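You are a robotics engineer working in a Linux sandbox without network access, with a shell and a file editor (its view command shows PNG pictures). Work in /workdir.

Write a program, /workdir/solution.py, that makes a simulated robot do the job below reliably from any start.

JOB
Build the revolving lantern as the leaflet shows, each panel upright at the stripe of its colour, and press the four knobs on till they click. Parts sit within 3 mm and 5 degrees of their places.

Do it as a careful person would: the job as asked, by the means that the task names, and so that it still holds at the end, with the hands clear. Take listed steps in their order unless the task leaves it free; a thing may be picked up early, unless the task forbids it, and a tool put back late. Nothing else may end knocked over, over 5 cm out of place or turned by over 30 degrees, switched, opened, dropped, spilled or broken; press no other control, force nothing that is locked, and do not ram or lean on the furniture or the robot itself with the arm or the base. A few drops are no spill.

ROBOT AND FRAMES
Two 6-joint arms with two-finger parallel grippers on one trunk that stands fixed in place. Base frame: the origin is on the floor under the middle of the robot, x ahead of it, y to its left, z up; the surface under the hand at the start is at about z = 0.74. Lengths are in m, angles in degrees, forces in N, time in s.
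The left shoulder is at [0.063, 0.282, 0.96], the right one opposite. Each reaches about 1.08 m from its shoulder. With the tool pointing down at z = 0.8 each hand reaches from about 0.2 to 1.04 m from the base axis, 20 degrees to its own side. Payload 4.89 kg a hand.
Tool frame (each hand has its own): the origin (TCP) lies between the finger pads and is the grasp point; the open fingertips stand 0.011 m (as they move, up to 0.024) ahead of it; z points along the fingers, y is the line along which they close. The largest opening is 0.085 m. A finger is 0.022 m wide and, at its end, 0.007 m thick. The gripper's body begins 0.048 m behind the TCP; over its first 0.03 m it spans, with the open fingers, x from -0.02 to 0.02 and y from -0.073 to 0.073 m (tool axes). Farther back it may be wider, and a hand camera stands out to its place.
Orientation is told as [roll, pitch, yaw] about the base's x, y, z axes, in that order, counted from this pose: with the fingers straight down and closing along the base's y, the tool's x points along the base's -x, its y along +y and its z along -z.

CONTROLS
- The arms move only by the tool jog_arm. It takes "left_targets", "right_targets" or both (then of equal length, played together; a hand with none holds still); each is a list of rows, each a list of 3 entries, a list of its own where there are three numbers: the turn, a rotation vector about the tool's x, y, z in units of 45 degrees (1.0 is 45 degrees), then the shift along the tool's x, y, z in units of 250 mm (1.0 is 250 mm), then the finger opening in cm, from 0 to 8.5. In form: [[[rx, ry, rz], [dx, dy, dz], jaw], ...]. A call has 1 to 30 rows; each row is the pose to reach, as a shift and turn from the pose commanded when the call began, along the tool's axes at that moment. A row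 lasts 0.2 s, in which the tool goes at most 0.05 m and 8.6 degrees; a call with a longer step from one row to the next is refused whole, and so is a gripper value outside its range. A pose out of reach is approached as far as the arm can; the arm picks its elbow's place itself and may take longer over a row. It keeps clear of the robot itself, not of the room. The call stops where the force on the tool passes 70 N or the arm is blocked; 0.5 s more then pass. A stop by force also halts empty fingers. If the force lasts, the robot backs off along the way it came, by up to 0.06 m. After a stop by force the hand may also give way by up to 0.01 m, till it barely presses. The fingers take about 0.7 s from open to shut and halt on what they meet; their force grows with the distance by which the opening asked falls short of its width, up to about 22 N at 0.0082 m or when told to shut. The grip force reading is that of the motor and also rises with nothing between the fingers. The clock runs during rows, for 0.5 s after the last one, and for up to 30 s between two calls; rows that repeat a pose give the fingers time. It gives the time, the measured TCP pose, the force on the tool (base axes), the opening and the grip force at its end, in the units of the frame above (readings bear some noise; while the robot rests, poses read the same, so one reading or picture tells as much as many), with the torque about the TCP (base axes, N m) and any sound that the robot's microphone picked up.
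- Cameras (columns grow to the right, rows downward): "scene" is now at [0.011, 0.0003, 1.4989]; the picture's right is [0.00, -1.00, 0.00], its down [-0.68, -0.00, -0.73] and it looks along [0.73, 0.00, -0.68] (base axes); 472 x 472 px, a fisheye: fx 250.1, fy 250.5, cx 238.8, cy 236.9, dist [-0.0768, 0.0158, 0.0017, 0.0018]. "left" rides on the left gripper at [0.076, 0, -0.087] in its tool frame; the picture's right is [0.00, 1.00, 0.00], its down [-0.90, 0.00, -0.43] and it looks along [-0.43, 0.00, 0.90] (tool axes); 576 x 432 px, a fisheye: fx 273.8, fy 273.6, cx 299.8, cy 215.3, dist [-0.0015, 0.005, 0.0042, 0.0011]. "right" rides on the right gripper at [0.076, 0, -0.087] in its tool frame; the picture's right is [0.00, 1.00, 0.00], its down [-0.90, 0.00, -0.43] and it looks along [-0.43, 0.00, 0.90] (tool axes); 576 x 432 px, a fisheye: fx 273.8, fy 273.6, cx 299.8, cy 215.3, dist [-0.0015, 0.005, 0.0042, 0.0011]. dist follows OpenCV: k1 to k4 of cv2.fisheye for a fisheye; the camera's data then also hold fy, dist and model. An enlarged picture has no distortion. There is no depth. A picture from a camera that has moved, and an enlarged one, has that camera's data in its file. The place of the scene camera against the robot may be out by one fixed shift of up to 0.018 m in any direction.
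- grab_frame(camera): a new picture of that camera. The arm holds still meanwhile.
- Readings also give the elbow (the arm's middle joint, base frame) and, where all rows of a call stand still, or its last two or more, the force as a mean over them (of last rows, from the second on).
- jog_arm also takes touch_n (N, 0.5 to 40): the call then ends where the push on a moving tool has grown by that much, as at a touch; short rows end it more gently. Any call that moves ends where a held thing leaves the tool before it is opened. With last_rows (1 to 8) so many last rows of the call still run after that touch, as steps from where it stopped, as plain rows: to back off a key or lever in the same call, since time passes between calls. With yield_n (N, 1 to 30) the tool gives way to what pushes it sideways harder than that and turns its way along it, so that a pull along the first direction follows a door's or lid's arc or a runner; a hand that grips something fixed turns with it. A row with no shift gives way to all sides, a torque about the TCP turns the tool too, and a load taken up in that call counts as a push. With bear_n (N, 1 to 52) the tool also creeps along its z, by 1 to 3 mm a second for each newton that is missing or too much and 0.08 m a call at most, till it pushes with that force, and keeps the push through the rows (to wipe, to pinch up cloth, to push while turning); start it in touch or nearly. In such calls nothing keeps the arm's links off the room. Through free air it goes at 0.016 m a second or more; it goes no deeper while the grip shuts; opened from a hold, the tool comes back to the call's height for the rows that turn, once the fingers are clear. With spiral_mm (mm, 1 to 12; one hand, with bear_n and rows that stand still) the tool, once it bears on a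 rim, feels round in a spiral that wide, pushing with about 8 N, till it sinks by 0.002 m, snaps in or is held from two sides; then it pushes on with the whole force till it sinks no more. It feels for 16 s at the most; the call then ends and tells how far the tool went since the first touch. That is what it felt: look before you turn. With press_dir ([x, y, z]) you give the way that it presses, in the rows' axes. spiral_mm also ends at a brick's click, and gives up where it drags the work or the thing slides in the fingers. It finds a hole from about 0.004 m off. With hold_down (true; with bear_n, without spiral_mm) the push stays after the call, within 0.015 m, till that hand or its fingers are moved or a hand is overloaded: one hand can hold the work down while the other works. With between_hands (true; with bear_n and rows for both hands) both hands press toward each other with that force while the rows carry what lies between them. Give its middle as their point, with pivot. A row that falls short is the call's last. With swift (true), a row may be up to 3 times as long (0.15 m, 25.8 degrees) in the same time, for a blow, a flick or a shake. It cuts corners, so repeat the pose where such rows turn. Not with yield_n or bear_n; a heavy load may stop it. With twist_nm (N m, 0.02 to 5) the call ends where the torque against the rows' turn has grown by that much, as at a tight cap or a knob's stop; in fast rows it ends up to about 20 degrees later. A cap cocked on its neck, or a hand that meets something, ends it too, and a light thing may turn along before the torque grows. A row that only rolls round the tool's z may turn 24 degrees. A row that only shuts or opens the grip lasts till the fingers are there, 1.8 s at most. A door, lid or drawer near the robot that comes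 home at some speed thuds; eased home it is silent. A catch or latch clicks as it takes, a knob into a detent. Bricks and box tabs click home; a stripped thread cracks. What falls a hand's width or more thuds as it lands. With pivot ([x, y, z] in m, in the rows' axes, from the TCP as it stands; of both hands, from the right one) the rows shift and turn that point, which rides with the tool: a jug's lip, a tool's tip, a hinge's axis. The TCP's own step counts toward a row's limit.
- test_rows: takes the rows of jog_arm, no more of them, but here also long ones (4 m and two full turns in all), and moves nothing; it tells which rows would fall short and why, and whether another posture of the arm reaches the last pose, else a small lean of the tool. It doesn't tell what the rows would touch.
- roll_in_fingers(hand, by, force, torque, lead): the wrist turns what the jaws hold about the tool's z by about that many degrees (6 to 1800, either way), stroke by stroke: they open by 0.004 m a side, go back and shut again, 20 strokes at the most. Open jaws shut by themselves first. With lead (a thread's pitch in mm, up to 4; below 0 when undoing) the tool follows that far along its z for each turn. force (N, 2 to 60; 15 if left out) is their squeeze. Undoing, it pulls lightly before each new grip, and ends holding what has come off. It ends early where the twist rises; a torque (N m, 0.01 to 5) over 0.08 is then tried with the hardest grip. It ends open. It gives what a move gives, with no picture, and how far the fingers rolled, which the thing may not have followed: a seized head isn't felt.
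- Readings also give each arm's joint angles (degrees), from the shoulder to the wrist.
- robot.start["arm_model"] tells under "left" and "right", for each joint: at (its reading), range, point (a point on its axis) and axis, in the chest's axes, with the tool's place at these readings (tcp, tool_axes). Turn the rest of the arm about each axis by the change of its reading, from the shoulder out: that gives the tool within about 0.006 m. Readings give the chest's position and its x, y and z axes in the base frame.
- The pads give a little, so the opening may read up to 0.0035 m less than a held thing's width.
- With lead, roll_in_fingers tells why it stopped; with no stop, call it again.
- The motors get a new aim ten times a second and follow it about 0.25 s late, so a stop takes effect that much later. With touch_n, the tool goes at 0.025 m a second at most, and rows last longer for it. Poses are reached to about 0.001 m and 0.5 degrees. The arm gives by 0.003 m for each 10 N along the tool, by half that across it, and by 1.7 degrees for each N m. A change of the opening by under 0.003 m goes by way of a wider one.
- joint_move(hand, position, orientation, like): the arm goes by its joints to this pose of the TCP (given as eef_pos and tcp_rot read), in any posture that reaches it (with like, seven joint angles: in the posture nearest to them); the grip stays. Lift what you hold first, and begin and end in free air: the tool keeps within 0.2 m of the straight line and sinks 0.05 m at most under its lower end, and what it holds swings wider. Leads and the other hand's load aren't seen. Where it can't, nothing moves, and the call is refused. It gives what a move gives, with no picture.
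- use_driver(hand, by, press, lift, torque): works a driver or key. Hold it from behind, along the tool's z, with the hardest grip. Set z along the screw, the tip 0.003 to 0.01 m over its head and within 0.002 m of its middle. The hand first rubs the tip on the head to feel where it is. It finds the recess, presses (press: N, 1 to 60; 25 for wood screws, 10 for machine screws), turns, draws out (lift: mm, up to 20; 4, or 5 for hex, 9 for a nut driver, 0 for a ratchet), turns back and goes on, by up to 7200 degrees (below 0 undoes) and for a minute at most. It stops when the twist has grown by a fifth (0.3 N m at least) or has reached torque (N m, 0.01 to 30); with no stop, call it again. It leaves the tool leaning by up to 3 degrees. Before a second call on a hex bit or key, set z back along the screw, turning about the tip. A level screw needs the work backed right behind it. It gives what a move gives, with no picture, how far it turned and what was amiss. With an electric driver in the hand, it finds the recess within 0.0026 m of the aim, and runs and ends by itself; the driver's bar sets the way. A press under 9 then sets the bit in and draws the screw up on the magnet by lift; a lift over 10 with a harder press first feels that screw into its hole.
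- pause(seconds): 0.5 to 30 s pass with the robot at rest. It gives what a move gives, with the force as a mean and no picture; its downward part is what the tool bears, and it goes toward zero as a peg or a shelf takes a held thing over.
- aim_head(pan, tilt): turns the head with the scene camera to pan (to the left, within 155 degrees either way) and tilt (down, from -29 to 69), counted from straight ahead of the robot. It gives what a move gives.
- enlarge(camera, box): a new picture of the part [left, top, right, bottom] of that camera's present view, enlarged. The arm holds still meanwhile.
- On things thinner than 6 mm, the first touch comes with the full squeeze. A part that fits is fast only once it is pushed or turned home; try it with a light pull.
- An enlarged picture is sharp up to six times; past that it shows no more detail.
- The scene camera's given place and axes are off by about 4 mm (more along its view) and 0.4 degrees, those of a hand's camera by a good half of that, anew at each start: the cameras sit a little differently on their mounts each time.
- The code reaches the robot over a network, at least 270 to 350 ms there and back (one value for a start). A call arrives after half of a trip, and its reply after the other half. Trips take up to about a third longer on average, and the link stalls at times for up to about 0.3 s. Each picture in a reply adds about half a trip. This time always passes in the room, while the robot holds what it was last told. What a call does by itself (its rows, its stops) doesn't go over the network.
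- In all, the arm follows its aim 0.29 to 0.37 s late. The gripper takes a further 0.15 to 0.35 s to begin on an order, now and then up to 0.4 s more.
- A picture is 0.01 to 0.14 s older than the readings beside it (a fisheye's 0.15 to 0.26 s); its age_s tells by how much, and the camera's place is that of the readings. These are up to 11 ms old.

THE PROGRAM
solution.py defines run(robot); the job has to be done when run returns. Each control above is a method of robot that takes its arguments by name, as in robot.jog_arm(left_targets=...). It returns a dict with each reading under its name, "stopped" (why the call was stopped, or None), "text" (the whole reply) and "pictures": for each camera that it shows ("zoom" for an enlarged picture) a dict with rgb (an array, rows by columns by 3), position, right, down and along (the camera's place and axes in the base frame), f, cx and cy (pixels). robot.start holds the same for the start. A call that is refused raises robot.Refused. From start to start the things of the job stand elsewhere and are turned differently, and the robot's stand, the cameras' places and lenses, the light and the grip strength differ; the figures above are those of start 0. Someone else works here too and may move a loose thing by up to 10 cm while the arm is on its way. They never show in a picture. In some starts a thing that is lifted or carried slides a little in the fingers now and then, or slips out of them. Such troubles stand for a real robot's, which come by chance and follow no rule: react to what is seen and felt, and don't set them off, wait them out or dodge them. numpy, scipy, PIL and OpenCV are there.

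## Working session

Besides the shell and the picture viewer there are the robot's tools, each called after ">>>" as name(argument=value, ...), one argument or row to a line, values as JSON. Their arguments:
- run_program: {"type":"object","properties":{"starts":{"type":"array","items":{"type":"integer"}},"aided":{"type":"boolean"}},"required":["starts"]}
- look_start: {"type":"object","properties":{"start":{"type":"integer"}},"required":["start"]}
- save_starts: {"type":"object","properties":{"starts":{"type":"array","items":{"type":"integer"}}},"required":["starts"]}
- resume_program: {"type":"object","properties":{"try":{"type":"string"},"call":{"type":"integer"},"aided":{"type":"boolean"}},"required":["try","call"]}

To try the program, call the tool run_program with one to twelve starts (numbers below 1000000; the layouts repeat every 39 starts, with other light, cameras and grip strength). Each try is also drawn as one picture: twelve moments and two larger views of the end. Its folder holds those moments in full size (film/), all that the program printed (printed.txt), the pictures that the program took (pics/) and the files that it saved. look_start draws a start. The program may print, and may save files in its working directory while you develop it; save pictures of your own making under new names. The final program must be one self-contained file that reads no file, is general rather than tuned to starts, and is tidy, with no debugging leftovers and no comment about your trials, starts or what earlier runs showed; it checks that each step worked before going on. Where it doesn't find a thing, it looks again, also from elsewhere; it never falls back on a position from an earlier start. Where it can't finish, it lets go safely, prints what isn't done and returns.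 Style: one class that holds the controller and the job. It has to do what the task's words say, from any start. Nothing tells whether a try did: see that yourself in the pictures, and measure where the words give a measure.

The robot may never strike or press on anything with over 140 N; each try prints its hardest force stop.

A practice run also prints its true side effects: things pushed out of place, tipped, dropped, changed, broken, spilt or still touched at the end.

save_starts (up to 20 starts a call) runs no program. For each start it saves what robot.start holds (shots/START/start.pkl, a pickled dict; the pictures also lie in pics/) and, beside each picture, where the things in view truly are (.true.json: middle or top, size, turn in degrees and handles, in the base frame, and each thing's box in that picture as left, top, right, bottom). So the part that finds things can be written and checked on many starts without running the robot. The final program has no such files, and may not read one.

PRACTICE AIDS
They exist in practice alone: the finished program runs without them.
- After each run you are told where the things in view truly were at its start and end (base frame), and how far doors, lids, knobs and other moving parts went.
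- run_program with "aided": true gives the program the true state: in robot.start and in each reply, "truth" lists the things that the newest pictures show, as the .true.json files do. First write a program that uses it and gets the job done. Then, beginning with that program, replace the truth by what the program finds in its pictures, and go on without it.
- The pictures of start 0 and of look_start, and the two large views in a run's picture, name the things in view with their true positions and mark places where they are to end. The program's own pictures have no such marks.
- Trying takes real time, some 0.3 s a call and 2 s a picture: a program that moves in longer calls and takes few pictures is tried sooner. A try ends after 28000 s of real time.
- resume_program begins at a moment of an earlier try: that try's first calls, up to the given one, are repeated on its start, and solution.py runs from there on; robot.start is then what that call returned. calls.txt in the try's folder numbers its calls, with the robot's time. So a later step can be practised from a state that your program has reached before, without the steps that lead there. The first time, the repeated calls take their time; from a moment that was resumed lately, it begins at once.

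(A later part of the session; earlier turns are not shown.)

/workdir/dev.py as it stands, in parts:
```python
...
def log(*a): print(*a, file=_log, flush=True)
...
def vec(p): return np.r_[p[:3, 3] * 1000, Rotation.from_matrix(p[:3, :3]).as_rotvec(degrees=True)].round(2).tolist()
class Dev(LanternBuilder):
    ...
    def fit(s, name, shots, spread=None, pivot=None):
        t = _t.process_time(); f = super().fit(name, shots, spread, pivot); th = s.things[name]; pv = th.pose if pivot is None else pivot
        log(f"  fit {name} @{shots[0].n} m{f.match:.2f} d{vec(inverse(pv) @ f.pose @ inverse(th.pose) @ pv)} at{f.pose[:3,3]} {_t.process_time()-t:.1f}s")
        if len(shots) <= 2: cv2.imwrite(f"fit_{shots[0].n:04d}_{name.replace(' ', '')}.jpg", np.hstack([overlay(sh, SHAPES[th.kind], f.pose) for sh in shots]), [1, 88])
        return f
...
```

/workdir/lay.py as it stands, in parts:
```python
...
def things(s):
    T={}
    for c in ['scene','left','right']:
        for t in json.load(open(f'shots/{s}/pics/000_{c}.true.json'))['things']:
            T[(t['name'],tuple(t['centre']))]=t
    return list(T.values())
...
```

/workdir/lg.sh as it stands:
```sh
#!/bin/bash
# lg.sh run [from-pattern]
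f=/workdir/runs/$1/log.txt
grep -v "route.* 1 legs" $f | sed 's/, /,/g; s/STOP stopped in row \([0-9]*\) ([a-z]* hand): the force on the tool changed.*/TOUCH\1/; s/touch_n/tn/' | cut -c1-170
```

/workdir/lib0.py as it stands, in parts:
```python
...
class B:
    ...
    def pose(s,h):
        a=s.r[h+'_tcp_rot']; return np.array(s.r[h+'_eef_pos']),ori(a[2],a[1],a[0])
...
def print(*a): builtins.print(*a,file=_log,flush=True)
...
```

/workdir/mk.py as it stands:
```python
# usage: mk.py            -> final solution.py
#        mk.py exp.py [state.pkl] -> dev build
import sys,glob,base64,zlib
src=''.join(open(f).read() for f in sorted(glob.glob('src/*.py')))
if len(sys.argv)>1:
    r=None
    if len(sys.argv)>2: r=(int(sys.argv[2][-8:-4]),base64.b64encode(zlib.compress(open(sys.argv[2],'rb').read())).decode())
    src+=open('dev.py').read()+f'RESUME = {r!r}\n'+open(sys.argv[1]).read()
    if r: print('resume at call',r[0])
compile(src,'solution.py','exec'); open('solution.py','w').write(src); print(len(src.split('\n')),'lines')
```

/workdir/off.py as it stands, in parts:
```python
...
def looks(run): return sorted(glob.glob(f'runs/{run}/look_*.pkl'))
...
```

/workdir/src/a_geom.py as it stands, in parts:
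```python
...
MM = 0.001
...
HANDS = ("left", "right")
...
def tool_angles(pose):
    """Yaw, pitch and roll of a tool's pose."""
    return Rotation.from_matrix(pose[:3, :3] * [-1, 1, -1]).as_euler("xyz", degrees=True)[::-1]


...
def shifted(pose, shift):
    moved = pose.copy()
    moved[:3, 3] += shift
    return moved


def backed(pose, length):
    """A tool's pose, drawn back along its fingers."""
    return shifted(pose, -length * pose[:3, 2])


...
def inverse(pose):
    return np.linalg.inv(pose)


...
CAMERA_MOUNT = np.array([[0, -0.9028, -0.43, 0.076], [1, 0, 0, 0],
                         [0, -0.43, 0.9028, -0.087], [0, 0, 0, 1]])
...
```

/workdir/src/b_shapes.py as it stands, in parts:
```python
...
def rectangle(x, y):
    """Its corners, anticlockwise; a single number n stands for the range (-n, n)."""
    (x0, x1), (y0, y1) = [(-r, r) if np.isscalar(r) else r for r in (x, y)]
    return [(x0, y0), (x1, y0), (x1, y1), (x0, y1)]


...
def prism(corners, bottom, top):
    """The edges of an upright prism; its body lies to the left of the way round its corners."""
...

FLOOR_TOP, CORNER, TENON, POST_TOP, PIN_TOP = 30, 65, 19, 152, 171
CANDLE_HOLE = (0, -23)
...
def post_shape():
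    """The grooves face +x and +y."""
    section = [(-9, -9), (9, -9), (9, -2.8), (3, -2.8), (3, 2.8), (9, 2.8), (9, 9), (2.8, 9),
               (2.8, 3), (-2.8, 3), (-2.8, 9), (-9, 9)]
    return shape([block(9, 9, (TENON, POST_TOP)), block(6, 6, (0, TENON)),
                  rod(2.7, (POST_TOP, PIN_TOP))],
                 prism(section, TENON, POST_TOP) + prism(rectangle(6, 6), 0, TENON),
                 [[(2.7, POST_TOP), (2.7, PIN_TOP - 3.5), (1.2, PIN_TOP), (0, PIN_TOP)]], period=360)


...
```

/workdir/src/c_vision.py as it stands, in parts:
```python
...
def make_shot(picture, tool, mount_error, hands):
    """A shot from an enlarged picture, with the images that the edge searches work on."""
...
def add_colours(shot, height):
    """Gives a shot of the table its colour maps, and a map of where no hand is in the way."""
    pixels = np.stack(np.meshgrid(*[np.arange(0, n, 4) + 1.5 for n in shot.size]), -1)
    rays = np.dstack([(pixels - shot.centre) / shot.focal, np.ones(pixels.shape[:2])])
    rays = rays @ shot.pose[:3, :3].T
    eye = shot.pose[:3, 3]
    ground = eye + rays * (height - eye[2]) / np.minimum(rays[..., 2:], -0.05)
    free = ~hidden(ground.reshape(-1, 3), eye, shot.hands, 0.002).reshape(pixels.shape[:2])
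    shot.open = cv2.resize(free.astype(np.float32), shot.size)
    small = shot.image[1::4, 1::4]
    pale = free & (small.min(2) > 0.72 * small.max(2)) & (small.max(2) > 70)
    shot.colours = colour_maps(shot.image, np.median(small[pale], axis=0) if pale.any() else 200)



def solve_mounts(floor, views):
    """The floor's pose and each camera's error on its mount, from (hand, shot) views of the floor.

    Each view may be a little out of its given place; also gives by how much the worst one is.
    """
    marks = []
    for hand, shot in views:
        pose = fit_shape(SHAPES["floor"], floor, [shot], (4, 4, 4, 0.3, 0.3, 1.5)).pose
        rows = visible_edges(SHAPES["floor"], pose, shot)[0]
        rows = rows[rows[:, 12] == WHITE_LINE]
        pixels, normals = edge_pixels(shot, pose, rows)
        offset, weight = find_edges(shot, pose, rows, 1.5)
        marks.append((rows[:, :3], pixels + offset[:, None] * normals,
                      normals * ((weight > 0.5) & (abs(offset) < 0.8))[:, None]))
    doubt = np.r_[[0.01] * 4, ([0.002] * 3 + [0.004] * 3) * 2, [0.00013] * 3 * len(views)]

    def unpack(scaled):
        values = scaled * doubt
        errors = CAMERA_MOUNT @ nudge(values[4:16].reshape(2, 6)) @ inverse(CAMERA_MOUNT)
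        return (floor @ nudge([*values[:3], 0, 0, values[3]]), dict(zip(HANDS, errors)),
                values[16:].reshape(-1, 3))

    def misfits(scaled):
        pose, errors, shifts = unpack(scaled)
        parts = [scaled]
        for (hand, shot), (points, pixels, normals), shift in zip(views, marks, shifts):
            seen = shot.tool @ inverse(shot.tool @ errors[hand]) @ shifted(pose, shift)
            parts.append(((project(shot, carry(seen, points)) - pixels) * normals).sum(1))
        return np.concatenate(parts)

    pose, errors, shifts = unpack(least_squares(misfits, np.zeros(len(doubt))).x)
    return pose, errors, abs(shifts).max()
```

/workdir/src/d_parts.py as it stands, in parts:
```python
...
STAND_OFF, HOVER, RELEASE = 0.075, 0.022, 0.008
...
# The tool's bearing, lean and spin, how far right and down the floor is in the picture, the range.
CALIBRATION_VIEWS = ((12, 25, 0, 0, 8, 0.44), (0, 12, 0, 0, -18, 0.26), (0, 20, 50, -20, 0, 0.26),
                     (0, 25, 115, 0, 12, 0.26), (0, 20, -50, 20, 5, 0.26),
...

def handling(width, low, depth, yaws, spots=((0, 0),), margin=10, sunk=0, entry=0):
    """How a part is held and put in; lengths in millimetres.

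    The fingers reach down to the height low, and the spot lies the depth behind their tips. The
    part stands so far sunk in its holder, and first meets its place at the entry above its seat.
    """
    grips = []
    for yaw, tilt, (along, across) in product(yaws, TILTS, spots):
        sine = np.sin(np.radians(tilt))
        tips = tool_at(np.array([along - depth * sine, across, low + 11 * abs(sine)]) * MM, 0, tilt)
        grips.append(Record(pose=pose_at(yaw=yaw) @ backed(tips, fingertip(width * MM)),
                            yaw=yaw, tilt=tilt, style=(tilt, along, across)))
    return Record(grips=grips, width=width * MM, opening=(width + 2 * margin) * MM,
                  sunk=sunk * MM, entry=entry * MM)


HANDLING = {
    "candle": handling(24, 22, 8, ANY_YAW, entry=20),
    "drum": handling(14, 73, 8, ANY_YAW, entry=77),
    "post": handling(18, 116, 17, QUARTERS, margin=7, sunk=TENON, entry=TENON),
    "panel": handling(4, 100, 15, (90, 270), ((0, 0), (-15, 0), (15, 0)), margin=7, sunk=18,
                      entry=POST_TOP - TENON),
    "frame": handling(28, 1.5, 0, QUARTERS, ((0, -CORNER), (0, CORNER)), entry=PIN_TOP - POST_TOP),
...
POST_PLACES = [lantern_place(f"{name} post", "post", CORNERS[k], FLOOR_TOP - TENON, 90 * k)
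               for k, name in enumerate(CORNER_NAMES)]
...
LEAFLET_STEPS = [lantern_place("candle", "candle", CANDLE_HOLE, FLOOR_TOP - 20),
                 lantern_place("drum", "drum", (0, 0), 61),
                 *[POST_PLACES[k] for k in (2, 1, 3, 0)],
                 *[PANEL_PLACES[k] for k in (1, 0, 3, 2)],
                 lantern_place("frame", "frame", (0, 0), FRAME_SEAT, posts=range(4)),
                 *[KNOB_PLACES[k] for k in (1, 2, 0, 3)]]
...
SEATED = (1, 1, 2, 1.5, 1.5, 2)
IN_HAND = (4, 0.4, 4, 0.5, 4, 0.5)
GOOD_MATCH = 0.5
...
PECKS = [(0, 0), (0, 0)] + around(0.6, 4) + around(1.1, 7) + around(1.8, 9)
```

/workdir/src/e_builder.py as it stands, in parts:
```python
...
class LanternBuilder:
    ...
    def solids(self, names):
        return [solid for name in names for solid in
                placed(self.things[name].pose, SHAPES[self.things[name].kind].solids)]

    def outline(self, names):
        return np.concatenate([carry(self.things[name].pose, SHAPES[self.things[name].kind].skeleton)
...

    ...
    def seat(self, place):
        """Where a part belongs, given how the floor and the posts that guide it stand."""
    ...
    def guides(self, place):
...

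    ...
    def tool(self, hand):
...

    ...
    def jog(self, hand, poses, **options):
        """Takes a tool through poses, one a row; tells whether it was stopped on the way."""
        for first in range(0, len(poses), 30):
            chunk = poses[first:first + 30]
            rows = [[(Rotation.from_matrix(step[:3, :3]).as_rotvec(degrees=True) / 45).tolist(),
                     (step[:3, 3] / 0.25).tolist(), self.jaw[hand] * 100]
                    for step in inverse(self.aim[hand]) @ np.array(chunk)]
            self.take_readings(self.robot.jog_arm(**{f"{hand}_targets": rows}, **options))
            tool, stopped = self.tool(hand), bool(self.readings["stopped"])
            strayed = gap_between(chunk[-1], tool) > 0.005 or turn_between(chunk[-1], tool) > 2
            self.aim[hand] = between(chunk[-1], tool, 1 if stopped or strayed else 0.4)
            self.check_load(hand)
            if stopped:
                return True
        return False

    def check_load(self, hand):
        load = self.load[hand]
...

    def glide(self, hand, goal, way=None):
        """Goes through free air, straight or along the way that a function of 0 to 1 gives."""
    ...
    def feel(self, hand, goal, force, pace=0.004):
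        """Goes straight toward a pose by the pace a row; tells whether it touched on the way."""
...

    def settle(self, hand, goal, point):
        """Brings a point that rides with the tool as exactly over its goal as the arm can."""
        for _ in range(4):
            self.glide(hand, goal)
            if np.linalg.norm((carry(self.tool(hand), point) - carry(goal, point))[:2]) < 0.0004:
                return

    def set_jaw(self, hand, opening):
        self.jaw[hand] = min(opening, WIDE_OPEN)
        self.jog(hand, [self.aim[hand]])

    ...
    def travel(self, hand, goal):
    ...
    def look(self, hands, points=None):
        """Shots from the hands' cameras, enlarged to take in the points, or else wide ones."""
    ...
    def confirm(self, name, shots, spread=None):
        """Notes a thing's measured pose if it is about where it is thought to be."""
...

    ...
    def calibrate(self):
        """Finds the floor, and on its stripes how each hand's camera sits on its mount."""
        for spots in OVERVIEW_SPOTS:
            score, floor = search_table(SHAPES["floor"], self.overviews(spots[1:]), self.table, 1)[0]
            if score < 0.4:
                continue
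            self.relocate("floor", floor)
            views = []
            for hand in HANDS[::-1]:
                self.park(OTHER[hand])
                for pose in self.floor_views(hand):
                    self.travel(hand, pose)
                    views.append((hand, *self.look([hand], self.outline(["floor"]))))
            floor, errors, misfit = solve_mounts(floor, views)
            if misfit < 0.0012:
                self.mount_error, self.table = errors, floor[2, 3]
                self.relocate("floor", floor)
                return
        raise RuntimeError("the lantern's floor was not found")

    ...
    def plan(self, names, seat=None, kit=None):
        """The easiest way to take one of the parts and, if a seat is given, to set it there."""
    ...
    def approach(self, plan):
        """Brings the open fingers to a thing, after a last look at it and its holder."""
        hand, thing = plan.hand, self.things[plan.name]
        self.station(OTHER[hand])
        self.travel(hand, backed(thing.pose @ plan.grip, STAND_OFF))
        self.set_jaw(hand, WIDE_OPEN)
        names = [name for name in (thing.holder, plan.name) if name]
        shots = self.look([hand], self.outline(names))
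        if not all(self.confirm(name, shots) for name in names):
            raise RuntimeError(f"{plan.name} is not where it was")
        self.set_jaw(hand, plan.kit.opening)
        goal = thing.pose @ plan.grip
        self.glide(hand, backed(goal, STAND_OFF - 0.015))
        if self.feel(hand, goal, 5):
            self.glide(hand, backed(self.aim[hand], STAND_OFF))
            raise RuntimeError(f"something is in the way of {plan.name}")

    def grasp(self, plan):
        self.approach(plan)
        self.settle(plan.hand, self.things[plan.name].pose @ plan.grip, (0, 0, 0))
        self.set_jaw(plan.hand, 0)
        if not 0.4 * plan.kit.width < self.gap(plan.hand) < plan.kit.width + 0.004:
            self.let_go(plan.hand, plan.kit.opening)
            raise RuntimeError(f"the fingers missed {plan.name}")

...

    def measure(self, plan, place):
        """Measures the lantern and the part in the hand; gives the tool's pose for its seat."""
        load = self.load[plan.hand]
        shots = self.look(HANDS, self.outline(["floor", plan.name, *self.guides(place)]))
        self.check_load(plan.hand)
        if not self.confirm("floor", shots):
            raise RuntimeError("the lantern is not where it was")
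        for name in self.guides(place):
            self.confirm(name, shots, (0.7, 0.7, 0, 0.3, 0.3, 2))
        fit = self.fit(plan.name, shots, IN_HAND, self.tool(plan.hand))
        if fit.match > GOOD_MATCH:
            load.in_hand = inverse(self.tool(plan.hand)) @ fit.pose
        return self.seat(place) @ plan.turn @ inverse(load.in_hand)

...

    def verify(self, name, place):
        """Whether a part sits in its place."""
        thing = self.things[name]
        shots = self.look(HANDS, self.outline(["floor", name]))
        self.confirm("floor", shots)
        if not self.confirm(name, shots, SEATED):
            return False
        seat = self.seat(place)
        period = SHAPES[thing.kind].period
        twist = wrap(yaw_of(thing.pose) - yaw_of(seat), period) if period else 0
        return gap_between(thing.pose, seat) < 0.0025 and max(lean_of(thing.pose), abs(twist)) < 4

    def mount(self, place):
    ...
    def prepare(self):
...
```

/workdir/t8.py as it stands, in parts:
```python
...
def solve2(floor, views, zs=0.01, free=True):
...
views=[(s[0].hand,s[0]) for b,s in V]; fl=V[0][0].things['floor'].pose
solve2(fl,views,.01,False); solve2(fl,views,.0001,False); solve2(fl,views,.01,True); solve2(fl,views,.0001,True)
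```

```bash
cd /workdir && python - <<'E'
p='src/b_shapes.py'; s=open(p).read()
s=s.replace("FLOOR_TOP, CORNER, TENON, POST_TOP, PIN_TOP = 30, 65, 19, 152, 171","FLOOR_TOP, CORNER, TENON, POST_TOP, PIN_TOP = 30, 65, 20, 151, 170")
s=s.replace("prism(rectangle(6, 6), 0, TENON)","prism(rectangle(5.8, 5.8), 0, TENON)")
open(p,'w').write(s)
p='src/d_parts.py'; s=open(p).read()
s=s.replace("margin=10, sunk=0, entry=0):","margin=10, sunk=0, entry=0, push=4):")
s=s.replace("sunk=sunk * MM, entry=entry * MM)","sunk=sunk * MM, entry=entry * MM, push=push)")
s=s.replace("""part stands so far sunk in its holder, and first meets its place at the entry above its seat.
""","""part stands so far sunk in its holder, and first meets its place at the entry above its seat.
    It is put in with so many newtons of push at the most.
""")
s=s.replace("ANY_YAW, entry=20)","ANY_YAW, entry=20, push=6)").replace("sunk=TENON, entry=TENON)","sunk=TENON, entry=TENON, push=10)").replace("entry=POST_TOP - TENON)","entry=POST_TOP - TENON, push=6)")
open(p,'w').write(s)
p='src/e_builder.py'; s=open(p).read()
s=s.replace("1 if stopped or strayed else 0.4)","1 if stopped or strayed else 0.05)")
s=s[:s.index("    def settle")]+s[s.index("    def set_jaw"):]
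s=s.replace("        self.settle(plan.hand, self.things[plan.name].pose @ plan.grip, (0, 0, 0))\n","")
s=s.replace('''        if self.feel(hand, goal, 5):
            self.glide(hand, backed(self.aim[hand], STAND_OFF))
            raise RuntimeError(f"something is in the way of {plan.name}")
''','''        if self.feel(hand, backed(goal, 0.003), 5):
            self.glide(hand, backed(self.aim[hand], STAND_OFF))
            raise RuntimeError(f"something is in the way of {plan.name}")
        if self.feel(hand, goal, 3, 0.001):
            self.glide(hand, shifted(self.aim[hand], 0.0015 * Z))
''')
s=s[:s.index("    def measure")]+'''    def look_at_lantern(self, names):
        """Shots of the floor and some parts from both hands, made to agree on the floor."""
        shots = self.look(HANDS, self.outline(["floor", *names]))
        if not self.confirm("floor", shots):
            raise RuntimeError("the lantern is not where it was")
        for shot in shots:
            fit = self.fit("floor", [shot], (0.5, 0.5, 0, 0, 0, 0))
            if fit.match > GOOD_MATCH:
                shot.pose = self.things["floor"].pose @ inverse(fit.pose) @ shot.pose
        return shots

    def measure(self, plan, place):
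        """Measures the lantern and the part in the hand; gives the tool's pose for its seat."""
        load = self.load[plan.hand]
        shots = self.look_at_lantern([plan.name])
        self.check_load(plan.hand)
        for name in self.guides(place):
            self.confirm(name, shots, (0.2, 0.2, 0, 0.3, 0.3, 1))
        fit = self.fit(plan.name, shots, IN_HAND, self.tool(plan.hand))
        if fit.match > GOOD_MATCH:
            load.in_hand = inverse(self.tool(plan.hand)) @ fit.pose
        return self.seat(place) @ plan.turn @ inverse(load.in_hand)

    def height(self, name, place):
        """How far a part is above its seat."""
        return self.things[name].pose[2, 3] - self.seat(place)[2, 3]

    def insert(self, plan, place):
        """Lines the held part up over its place, feels it in and lowers it to its seat."""
        hand, entry = plan.hand, plan.kit.entry
        self.travel(hand, shifted(self.seat(place) @ plan.turn @ plan.grip, (entry + HOVER) * Z))
        self.glide(hand, shifted(self.measure(plan, place), (entry + 0.007) * Z))
        for peck in PECKS:
            seated = shifted(self.measure(plan, place), np.array([*peck, 0]) * MM)
            self.glide(hand, shifted(seated, (entry + 0.003) * Z))
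            self.feel(hand, shifted(seated, (entry - 0.005) * Z), 2.5, 0.001)
            if self.height(plan.name, place) < entry - 0.0015 and self.lower(plan, place):
                return
            rise = entry + 0.007 - self.height(plan.name, place)
            self.feel(hand, shifted(self.aim[hand], rise * Z), 15)
        raise RuntimeError(f"{plan.name} does not go into its place")

    def lower(self, plan, place):
        """Slides a part that has entered its place down to its seat; tells whether it got there."""
        hand, force = plan.hand, 3
        while force <= plan.kit.push:
            height = self.height(plan.name, place)
            drop, pace = (min(height - 0.003, 0.04), 0.003) if height > 0.005 else (height + 0.005, 0.001)
            touched = self.feel(hand, shifted(self.aim[hand], -drop * Z), force, pace)
            if self.height(plan.name, place) < 0.002:
                return True
            force += 1.5 * touched
            sideways = np.array(self.readings[f"{hand}_ft_force"]) * (1, 1, 0)
            if np.linalg.norm(sideways) > 2:
                self.glide(hand, shifted(self.aim[hand], 0.0003 * sideways))
        return False

'''+s[s.index("    def verify"):]
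s=s.replace('''        shots = self.look(HANDS, self.outline(["floor", name]))
        self.confirm("floor", shots)
        if not self.confirm(name, shots, SEATED):''','''        if not self.confirm(name, self.look_at_lantern([name]), SEATED):''')
open(p,'w').write(s)
E
cat > x1.py <<'E'
def experiment(b):
    if not b.homes: b.prepare()
    for pl in POST_PLACES:
        if pl.title in b.built: b.things[b.built[pl.title]].pose=b.seat(pl)
    for place in LEAFLET_STEPS[:11]:
        if place.title not in b.built: b.mount(place)
E
sed -i 's/if len(shots) <= 2: cv2/if len(shots) <= 2 and (len(shots) == 2 or name != "floor"): cv2/' dev.py
ls runs/014_start0/end*; python mk.py x1.py runs/014_start0/end_0336.pkl; tail -3 runs/014_start0/calls.txt
```

```text
runs/014_start0/end_0336.pkl
resume at call 336
1377 lines
334 742.1 s pause
335 742.5 s enlarge
336 743.1 s enlarge
```

>>> resume_program(
  try="014_start0",
  call=336,
)

```text
start 0: the program ran to its end; ended at 824 s after 36 calls; force stops 0; side effects: none; picture: runs/017_start0/film.png
truly, at the start (base frame, m): stub candle middle [0.705, -0.151, 0.759], turned 117.0 degrees; picture drum middle [1.027, 0.469, 0.784], turned 104.0 degrees; grooved post middle [0.799, -0.258, 0.836], turned -105.0 degrees; grooved post middle [0.785, -0.308, 0.836], turned -105.0 degrees; grooved post middle [0.771, -0.358, 0.836], turned -105.0 degrees; grooved post middle [0.757, -0.408, 0.836], turned -105.0 degrees; red blossom panel middle [0.808, 0.167, 0.813], turned -90.0 degrees; yellow butterfly panel middle [0.724, 0.166, 0.813], turned -90.0 degrees; green lotus panel middle [0.85, 0.167, 0.813], turned -90.0 degrees; blue moon panel middle [0.766, 0.167, 0.813], turned -90.0 degrees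; top frame middle [0.969, -0.231, 0.744], turned -84.0 degrees; corner knob middle [0.632, 0.235, 0.752], turned 111.0 degrees; corner knob middle [0.683, 0.429, 0.752], turned -81.0 degrees; corner knob middle [0.914, 0.31, 0.752], turned 56.0 degrees; corner knob middle [0.712, 0.293, 0.752], turned 76.0 degrees; post block middle [0.778, -0.333, 0.755], turned -105.0 degrees
truly, at the end (base frame, m): stub candle middle [0.825, -0.043, 0.769], turned 25.0 degrees; picture drum middle [0.825, -0.02, 0.846], turned 75.0 degrees; grooved post middle [0.89, 0.045, 0.835], turned -180.0 degrees; grooved post middle [0.89, -0.085, 0.835], turned 90.0 degrees; grooved post middle [0.76, 0.045, 0.835], turned -89.0 degrees; grooved post middle [0.76, -0.085, 0.835], turned 0.0 degrees; red blossom panel middle [0.808, 0.167, 0.813], turned -90.0 degrees; yellow butterfly panel middle [0.724, 0.166, 0.813], turned -90.0 degrees; green lotus panel middle [0.85, 0.167, 0.813], turned -90.0 degrees; blue moon panel middle [0.825, 0.045, 0.835], turned 0.0 degrees; top frame middle [0.969, -0.231, 0.744], turned -84.0 degrees; corner knob middle [0.632, 0.235, 0.752], turned 111.0 degrees; corner knob middle [0.683, 0.429, 0.752], turned -81.0 degrees; corner knob middle [0.914, 0.31, 0.752], turned 56.0 degrees; corner knob middle [0.712, 0.293, 0.752], turned 76.0 degrees; lantern floor middle [0.825, -0.02, 0.808], turned -90.0 degrees
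ump('state'); log(f'== MOUNT {place.title} call {s.robot.n} t{s.robot.time}'); return super().mount(place)
                                                                                             ~~~~~~~~~~~~~^^^^^^^
  File "solution.py", line 1291, in mount
    raise RuntimeError(f"no hand can bring the {place.title} to its place")
RuntimeError: no hand can bring the green panel to its place
```

```bash
cd /workdir && ./lg.sh 017_start0 | sed -n '/MOUNT/,$p' | head -60; ls runs/017_start0/*.jpg
```

```text
== MOUNT blue panel call 336 t0
 plan ['panel 1'] ('panel 1','left',array([-90.,-10.,  0.]),array([0.    ,0.0166,0.1257]),0,np.float64(3.93)) 2.8s
   j337 t747.1 r n16  p[0.6093,-0.2138,1.0831] r[0.0,-35.1,42.2] F[-0.5,-0.2,0.1] T[0.03,-0.02,-0.02] g0.0852  
  route left 2 legs 0.4s
   j338 t751.2 l n14  p[0.7584,0.195,0.9728] r[3.4,-10.1,-90.6] F[-0.7,0.2,0.4] T[0.0,-0.02,0.0] g0.0854  
   j339 t753.0 l n4  p[0.7585,0.1963,0.9459] r[3.4,-10.1,-90.6] F[0.7,-0.3,0.6] T[0.02,-0.01,-0.03] g0.0854  
   j340 t754.2 l n1  p[0.7585,0.1963,0.9461] r[3.4,-10.1,-90.6] F[-0.7,0.8,-0.6] T[0.0,0.01,-0.01] g0.0854  
  fit rack @342 m0.98 d[0.84,0.25,0.0,0.0,0.0,0.01] at[0.7919 0.1662 0.7389] 0.3s
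  fit panel 1 @342 m0.99 d[-0.35,0.96,0.0,0.0,0.1,0.2] at[0.7709 0.1671 0.7468] 0.3s
   j343 t759.0 l n1  p[0.7585,0.1963,0.9461] r[3.4,-10.1,-90.6] F[-0.8,0.2,0.3] T[0.0,0.03,-0.04] g0.0176  
   j344 t760.6 l n3  p[0.7596,0.1952,0.9311] r[3.4,-10.1,-90.6] F[-0.2,0.4,-0.4] T[-0.01,-0.01,0.01] g0.0176  
   j345 t764.6 l n15 {'tn': 5} p[0.7635,0.1849,0.8757] r[3.4,-10.1,-90.6] F[-0.1,0.6,1.0] T[0.02,-0.01,-0.04] g0.0176  
   j346 t766.4 l n4 {'tn': 3} p[0.7637,0.1836,0.873] r[3.4,-10.1,-90.6] F[-0.1,-0.4,-0.2] T[-0.01,-0.02,0.02] g0.0176  
   j347 t768.1 l n1  p[0.7636,0.1836,0.873] r[3.4,-10.1,-90.6] F[0.3,0.0,0.5] T[-0.03,-0.04,0.0] g0.0039  
   j348 t770.7 l n8 {'tn': 15} p[0.7622,0.1826,0.902] r[3.5,-10.1,-90.6] F[0.6,-0.4,-0.3] T[0.0,0.03,0.0] g0.0039  
  route left 3 legs 0.6s
   j349 t774.3 l n10  p[0.7624,0.1841,1.0869] r[3.4,-10.1,-90.6] F[0.3,0.2,-0.6] T[0.02,0.0,0.01] g0.0039  
   j350 t779.9 l n23  p[0.807,0.0451,1.0862] r[0.1,-10.2,0.1] F[-0.5,0.1,-0.3] T[0.02,-0.01,0.01] g0.0039  
   j351 t781.6 l n4  p[0.8065,0.0441,1.0473] r[0.1,-10.2,0.0] F[-1.0,-0.3,-0.1] T[0.01,0.01,0.0] g0.0039  
  fit floor @353 m0.95 d[1.43,0.01,0.0,0.0,0.0,0.04] at[ 0.8257 -0.0201  0.7389] 0.8s
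  fit floor @353 m0.98 d[0.13,-0.4,0.0,0.0,0.0,-0.0] at[ 0.8258 -0.0205  0.7389] 0.2s
  fit floor @354 m0.96 d[-0.12,0.49,0.0,0.0,0.0,-0.0] at[ 0.8255 -0.0196  0.7389] 0.2s
  fit post 3 @353 m0.93 d[0.01,0.04,0.0,-0.08,0.06,0.15] at[0.8906 0.0449 0.7489] 0.2s
  fit post 1 @353 m0.88 d[-0.04,-0.04,-0.0,0.03,-0.04,0.04] at[0.7606 0.0449 0.7489] 0.3s
  fit panel 1 @353 m0.95 d[-1.25,0.11,0.72,-0.05,0.17,-0.23] at[0.8244 0.0445 0.9211] 0.7s
   j355 t788.2 l n3  p[0.8066,0.0442,1.0329] r[0.1,-10.2,-0.5] F[0.2,-0.1,-0.1] T[-0.01,0.0,0.02] g0.0039  
  fit floor @357 m0.94 d[-0.12,0.15,-0.0,0.0,0.0,0.04] at[ 0.8255 -0.02    0.7389] 0.9s
  fit floor @357 m0.95 d[0.01,-0.36,0.0,0.0,0.0,0.0] at[ 0.8256 -0.0203  0.7389] 0.2s
  fit floor @358 m0.97 d[-0.03,0.42,0.0,0.0,0.0,0.0] at[ 0.8255 -0.0196  0.7389] 0.2s
  fit post 3 @357 m0.92 d[-0.0,0.02,0.0,-0.02,-0.01,0.14] at[0.8904 0.045  0.7489] 0.2s
  fit post 1 @357 m0.91 d[-0.02,-0.01,0.0,-0.01,0.03,0.05] at[0.7604 0.045  0.7489] 0.3s
  fit panel 1 @357 m0.95 d[0.34,0.02,0.19,-0.02,0.01,-0.03] at[0.8243 0.0445 0.9064] 0.6s
   j359 t795.1 l n3  p[0.8065,0.045,1.0284] r[0.1,-10.2,-0.5] F[0.4,0.2,-0.4] T[-0.02,0.02,-0.05] g0.0039  
   j360 t797.6 l n8 {'tn': 2.5} p[0.8072,0.045,1.0211] r[0.1,-10.2,-0.5] F[-0.6,0.6,0.5] T[0.02,0.03,0.01] g0.0039  
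   j361 t801.5 l n14 {'tn': 3} p[0.808,0.0452,0.9815] r[0.1,-10.1,-0.5] F[-0.3,0.3,0.0] T[-0.04,0.01,0.0] g0.0039  
   j362 t805.2 l n14 {'tn': 3.0} p[0.8075,0.045,0.9414] r[0.1,-10.2,-0.5] F[-0.2,-0.2,-0.3] T[-0.03,0.0,0.0] g0.0039  
   j363 t809.0 l n14 {'tn': 3.0} p[0.8076,0.0455,0.9013] r[0.1,-10.2,-0.5] F[0.1,0.2,0.1] T[0.01,-0.02,-0.01] g0.0039  
   j364 t810.2 l n1 {'tn': 3.0} p[0.8076,0.0455,0.8985] r[0.1,-10.2,-0.5] F[-0.4,0.2,0.2] T[0.01,-0.02,-0.04] g0.0039  
   j365 t812.4 l n9 {'tn': 3.0} p[0.8078,0.0447,0.8956] r[0.1,-10.1,-0.5] F[0.1,0.4,1.2] T[0.02,0.02,0.0] g0.0039  TOUCH7
   j366 t814.4 l n1  p[0.8078,0.0447,0.8956] r[0.1,-10.1,-0.5] F[-0.2,-0.2,0.2] T[-0.01,-0.01,0.0] g0.0121  
   j367 t817.2 l n9 {'tn': 8} p[0.8012,0.0447,0.9294] r[0.1,-10.1,-0.5] F[-0.6,0.1,-0.1] T[0.01,-0.01,0.02] g0.0121  
   j368 t819.0 l n4  p[0.7934,0.0447,0.9694] r[0.1,-10.2,-0.5] F[-0.2,-0.3,-0.6] T[-0.04,0.02,0.01] g0.0121  
   j369 t821.4 l n1  p[0.7934,0.0447,0.9693] r[0.1,-10.1,-0.5] F[0.6,0.4,-0.1] T[0.0,-0.02,-0.01] g0.0849  
  fit floor @371 m0.95 d[0.05,-0.13,-0.0,0.0,0.0,-0.05] at[ 0.8256 -0.0201  0.7389] 0.9s
  fit floor @371 m0.98 d[-0.0,-0.13,0.0,0.0,0.0,0.0] at[ 0.8256 -0.0202  0.7389] 0.2s
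  fit floor @372 m0.94 d[0.02,0.72,0.0,0.0,0.0,0.0] at[ 0.8256 -0.0194  0.7389] 0.2s
  fit panel 1 @371 m1.00 d[-0.02,0.0,-0.35,0.09,-0.06,-0.16] at[0.8254 0.0449 0.7688] 0.4s
 VERIFY panel 1 True [0.13,0.07,-0.11,0.17,-0.19,-0.28]
== MOUNT green panel call 372 t822.7
 plan ['panel 3'] None 0.9s
Traceback (most recent call last):
  File "solution.py",line 1367,in run
    try: experiment(b)
         ~~~~~~~~~~^^^
  File "solution.py",line 1376,in experiment
    if place.title not in b.built: b.mount(place)
                                   ~~~~~~~^^^^^^^
  File "solution.py",line 1357,in mount
    s.dump('state'); log(f'== MOUNT {place.title} call {s.robot.n} t{s.robot.time}'); return super().mount(place)
                                                                                             ~~~~~~~~~~~~~^^^^^^^
runs/017_start0/fit_0342_panel1.jpg
runs/017_start0/fit_0342_rack.jpg
runs/017_start0/fit_0353_floor.jpg
runs/017_start0/fit_0353_panel1.jpg
runs/017_start0/fit_0353_post1.jpg
runs/017_start0/fit_0353_post3.jpg
runs/017_start0/fit_0357_floor.jpg
runs/017_start0/fit_0357_panel1.jpg
runs/017_start0/fit_0357_post1.jpg
runs/017_start0/fit_0357_post3.jpg
runs/017_start0/fit_0371_floor.jpg
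runs/017_start0/fit_0371_panel1.jpg
```

```bash
cd /workdir && python - <<'E'
s=open('t8.py').read()
s=s[:s.index("solve2(fl,views,.01,False)")]+'''
def raw(run,n):
    b,S=load(run,n); out=[]
    for s in S:
        r=make_shot(s.picture,s.tool,np.eye(4),s.hands); r.blockers=s.hands+b.solids(n for n in b.things if n!='floor'); out.append((s.hand,r))
    return out
extra=raw(run,95)+raw(run,110)+raw(run,131)+raw(run,148)
solve2(fl,views+extra,.01,False); solve2(fl,views+extra,.0001,False)
print([ (h,tool_angles(s.tool).round(),(s.pose[:3,3]).round(2)) for h,s in views+extra])
'''
exec(s)
E
```

```text
[825.09, -20.09, 739.33, 0.0, 0.0, 0.0] {'left': [0.88, -1.08, 0.72, -0.28, -0.02, -0.09], 'right': [0.86, -1.37, 0.61, -0.04, -0.02, -0.0]} 0.000704875360855108 [ 0. -0.  0.] 244.61427915597145 8418
[[-0.1774 -0.3429 -0.2262 -0.2864 -0.1629 -0.1667  0.0149  0.2899  0.3018 -0.0097  0.2721  0.0328  0.7049  0.0643  0.0958 -0.1233  0.1008 -0.305  -0.183  -0.0199
   0.1731 -0.047 ]
 [ 0.0625 -0.1177  0.0003 -0.2694  0.1241 -0.212  -0.2293  0.0741  0.2213  0.2236  0.2533  0.019   0.063  -0.1526  0.054  -0.2719  0.0179 -0.1891  0.1056  0.089
   0.0305  0.1041]
 [-0.0214 -0.0846  0.0424  0.0633 -0.1748 -0.0885 -0.1079  0.1226 -0.017  -0.0236  0.0994  0.0956  0.2269 -0.1195  0.0669 -0.1947  0.0789 -0.069  -0.0739  0.0255
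   0.0334  0.12  ]]
[824.97, -20.11, 739.75, 0.0, 0.0, 0.01] {'left': [0.83, -0.9, 0.36, -0.28, -0.02, -0.11], 'right': [0.75, -1.25, 0.23, -0.05, -0.01, -0.01]} 0.0007319003110296409 [0. 0. 0.] 253.062956040091 8418
[[-0.1879 -0.2745 -0.2253 -0.3346 -0.1541 -0.2136 -0.0218  0.3095  0.3499 -0.045   0.1977  0.0457  0.7319  0.0476  0.0646 -0.0409  0.0695 -0.2076 -0.1712 -0.0484
   0.1869 -0.0783]
 [ 0.018  -0.1557 -0.0551 -0.3192  0.0875 -0.2863 -0.1946  0.1203  0.2126  0.2522  0.3597  0.0681  0.2131 -0.1521  0.1155 -0.3143  0.0795 -0.2542  0.1058  0.0249
   0.0409  0.0337]
 [-0.0315 -0.0921  0.0369  0.0401 -0.1758 -0.1239 -0.1207  0.1053 -0.0172 -0.0276  0.0638  0.1002  0.2117 -0.1229  0.009  -0.2066  0.0219 -0.0861 -0.0779 -0.0271
   0.029   0.0655]]
[('right', array([ 40., -25.,  -0.]), array([ 0.52, -0.27,  1.01])), ('right', array([ 28., -12.,  -0.]), array([ 0.74, -0.07,  1.03])), ('right', array([ 79., -13., -15.]), array([ 0.82, -0.23,  1.04])), ('right', array([140.,  10., -23.]), array([ 0.88, -0.22,  1.07])), ('right', array([-24., -12.,  15.]), array([0.63, 0.11, 1.04])), ('right', array([-85.,  10.,  23.]), array([ 0.69, -0.01,  1.08])), ('right', array([  2., -25.,   0.]), array([ 0.48, -0.04,  1.01])), ('left', array([-42., -25.,   0.]), array([0.53, 0.24, 1.01])), ('left', array([-30., -12.,  -0.]), array([0.75, 0.03, 1.03])), ('left', array([-82., -13.,  16.]), array([0.83, 0.18, 1.04])), ('left', array([-143.,   10.,   23.]), array([0.89, 0.17, 1.07])), ('left', array([ 22., -13., -15.]), array([ 0.62, -0.15,  1.04])), ('left', array([ 83.,  10., -23.]), array([ 0.7 , -0.03,  1.08])), ('left', array([ -5., -25.,  -0.]), array([0.48, 0.01, 1.01])), ('left', array([-42., -35.,   0.]), array([0.53, 0.25, 1.1 ])), ('right', array([-75.,  10.,   0.]), array([0.81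, 0.01, 0.94])), ('left', array([-42., -35.,   0.]), array([0.53, 0.25, 1.1 ])), ('right', array([-75.,  13.,  -0.]), array([ 0.82, -0.01,  0.97])), ('left', array([-30., -18.,   0.]), array([0.74, 0.03, 1.05])), ('right', array([ 42., -35.,   0.]), array([ 0.53, -0.29,  1.1 ])), ('left', array([-30., -18.,  -0.]), array([0.71, 0.04, 1.03])), ('right', array([ 42., -35.,   0.]), array([ 0.53, -0.29,  1.1 ]))]
```

```bash
cd /workdir && python - <<'E'
p='src/c_vision.py'; s=open(p).read()
s=s.replace("doubt = np.r_[[0.01] * 4, ([0.002] * 3 + [0.004] * 3) * 2, [0.00013] * 3 * len(views)]","doubt = np.r_[0.01, 0.01, 0.0003, 0.01, ([0.002] * 3 + [0.004] * 3) * 2, [0.0002] * 3 * len(views)]")
s=s.replace("unpack(least_squares(misfits, np.zeros(len(doubt))).x)","unpack(least_squares(misfits, np.zeros(len(doubt)), loss=\"soft_l1\").x)")
s=s.replace("also gives by how much the worst one is.","also gives by how much they mostly are.")
s=s.replace("return pose, errors, abs(shifts).max()","return pose, errors, np.percentile(abs(shifts).max(1), 80)")
s=s.replace("else 200)\n\n\n\n","else 200)\n\n\n")
open(p,'w').write(s)
p='src/d_parts.py'; s=open(p).read()
s=s.replace("((12, 25, 0, 0, 8, 0.44),","((16, 35, 0, 0, 8, 0.44),")
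open(p,'w').write(s)
p='src/e_builder.py'; s=open(p).read()
s=s.replace("misfit < 0.0012","misfit < 0.0008")
open(p,'w').write(s)
E
python - <<'E'
exec(open('/workdir/off.py').read())
import os; os.chdir('/workdir')
run='013_start0'; L=[int(f[-8:-4]) for f in looks(run)]
V=[load(run,n) for n in L[2:16]]; t=time.time()
fl=V[0][0].things['floor'].pose
r=solve_mounts(fl,[(s[0].hand,s[0]) for b,s in V]); print(vec(fl),vec(r[0]), {h: vec(inverse(CAMERA_MOUNT) @ e @ CAMERA_MOUNT) for h, e in r[1].items()}, r[2],time.time()-t)
E
cat > x1.py <<'E'
def experiment(b):
    b.prepare()
    for n,t in b.things.items(): log(n,vec(t.pose),t.colour)
E
python mk.py x1.py
```

```text
[825.0, -22.0, 740.0, 0.0, 0.0, 0.0] [825.12, -20.11, 739.45, 0.0, 0.0, 0.06] {'left': [0.62, -1.1, 0.73, -0.3, 0.02, -0.13], 'right': [0.33, -1.3, 0.63, -0.05, 0.05, -0.04]} 0.00039617381496037364 8.099927425384521
1373 lines
```

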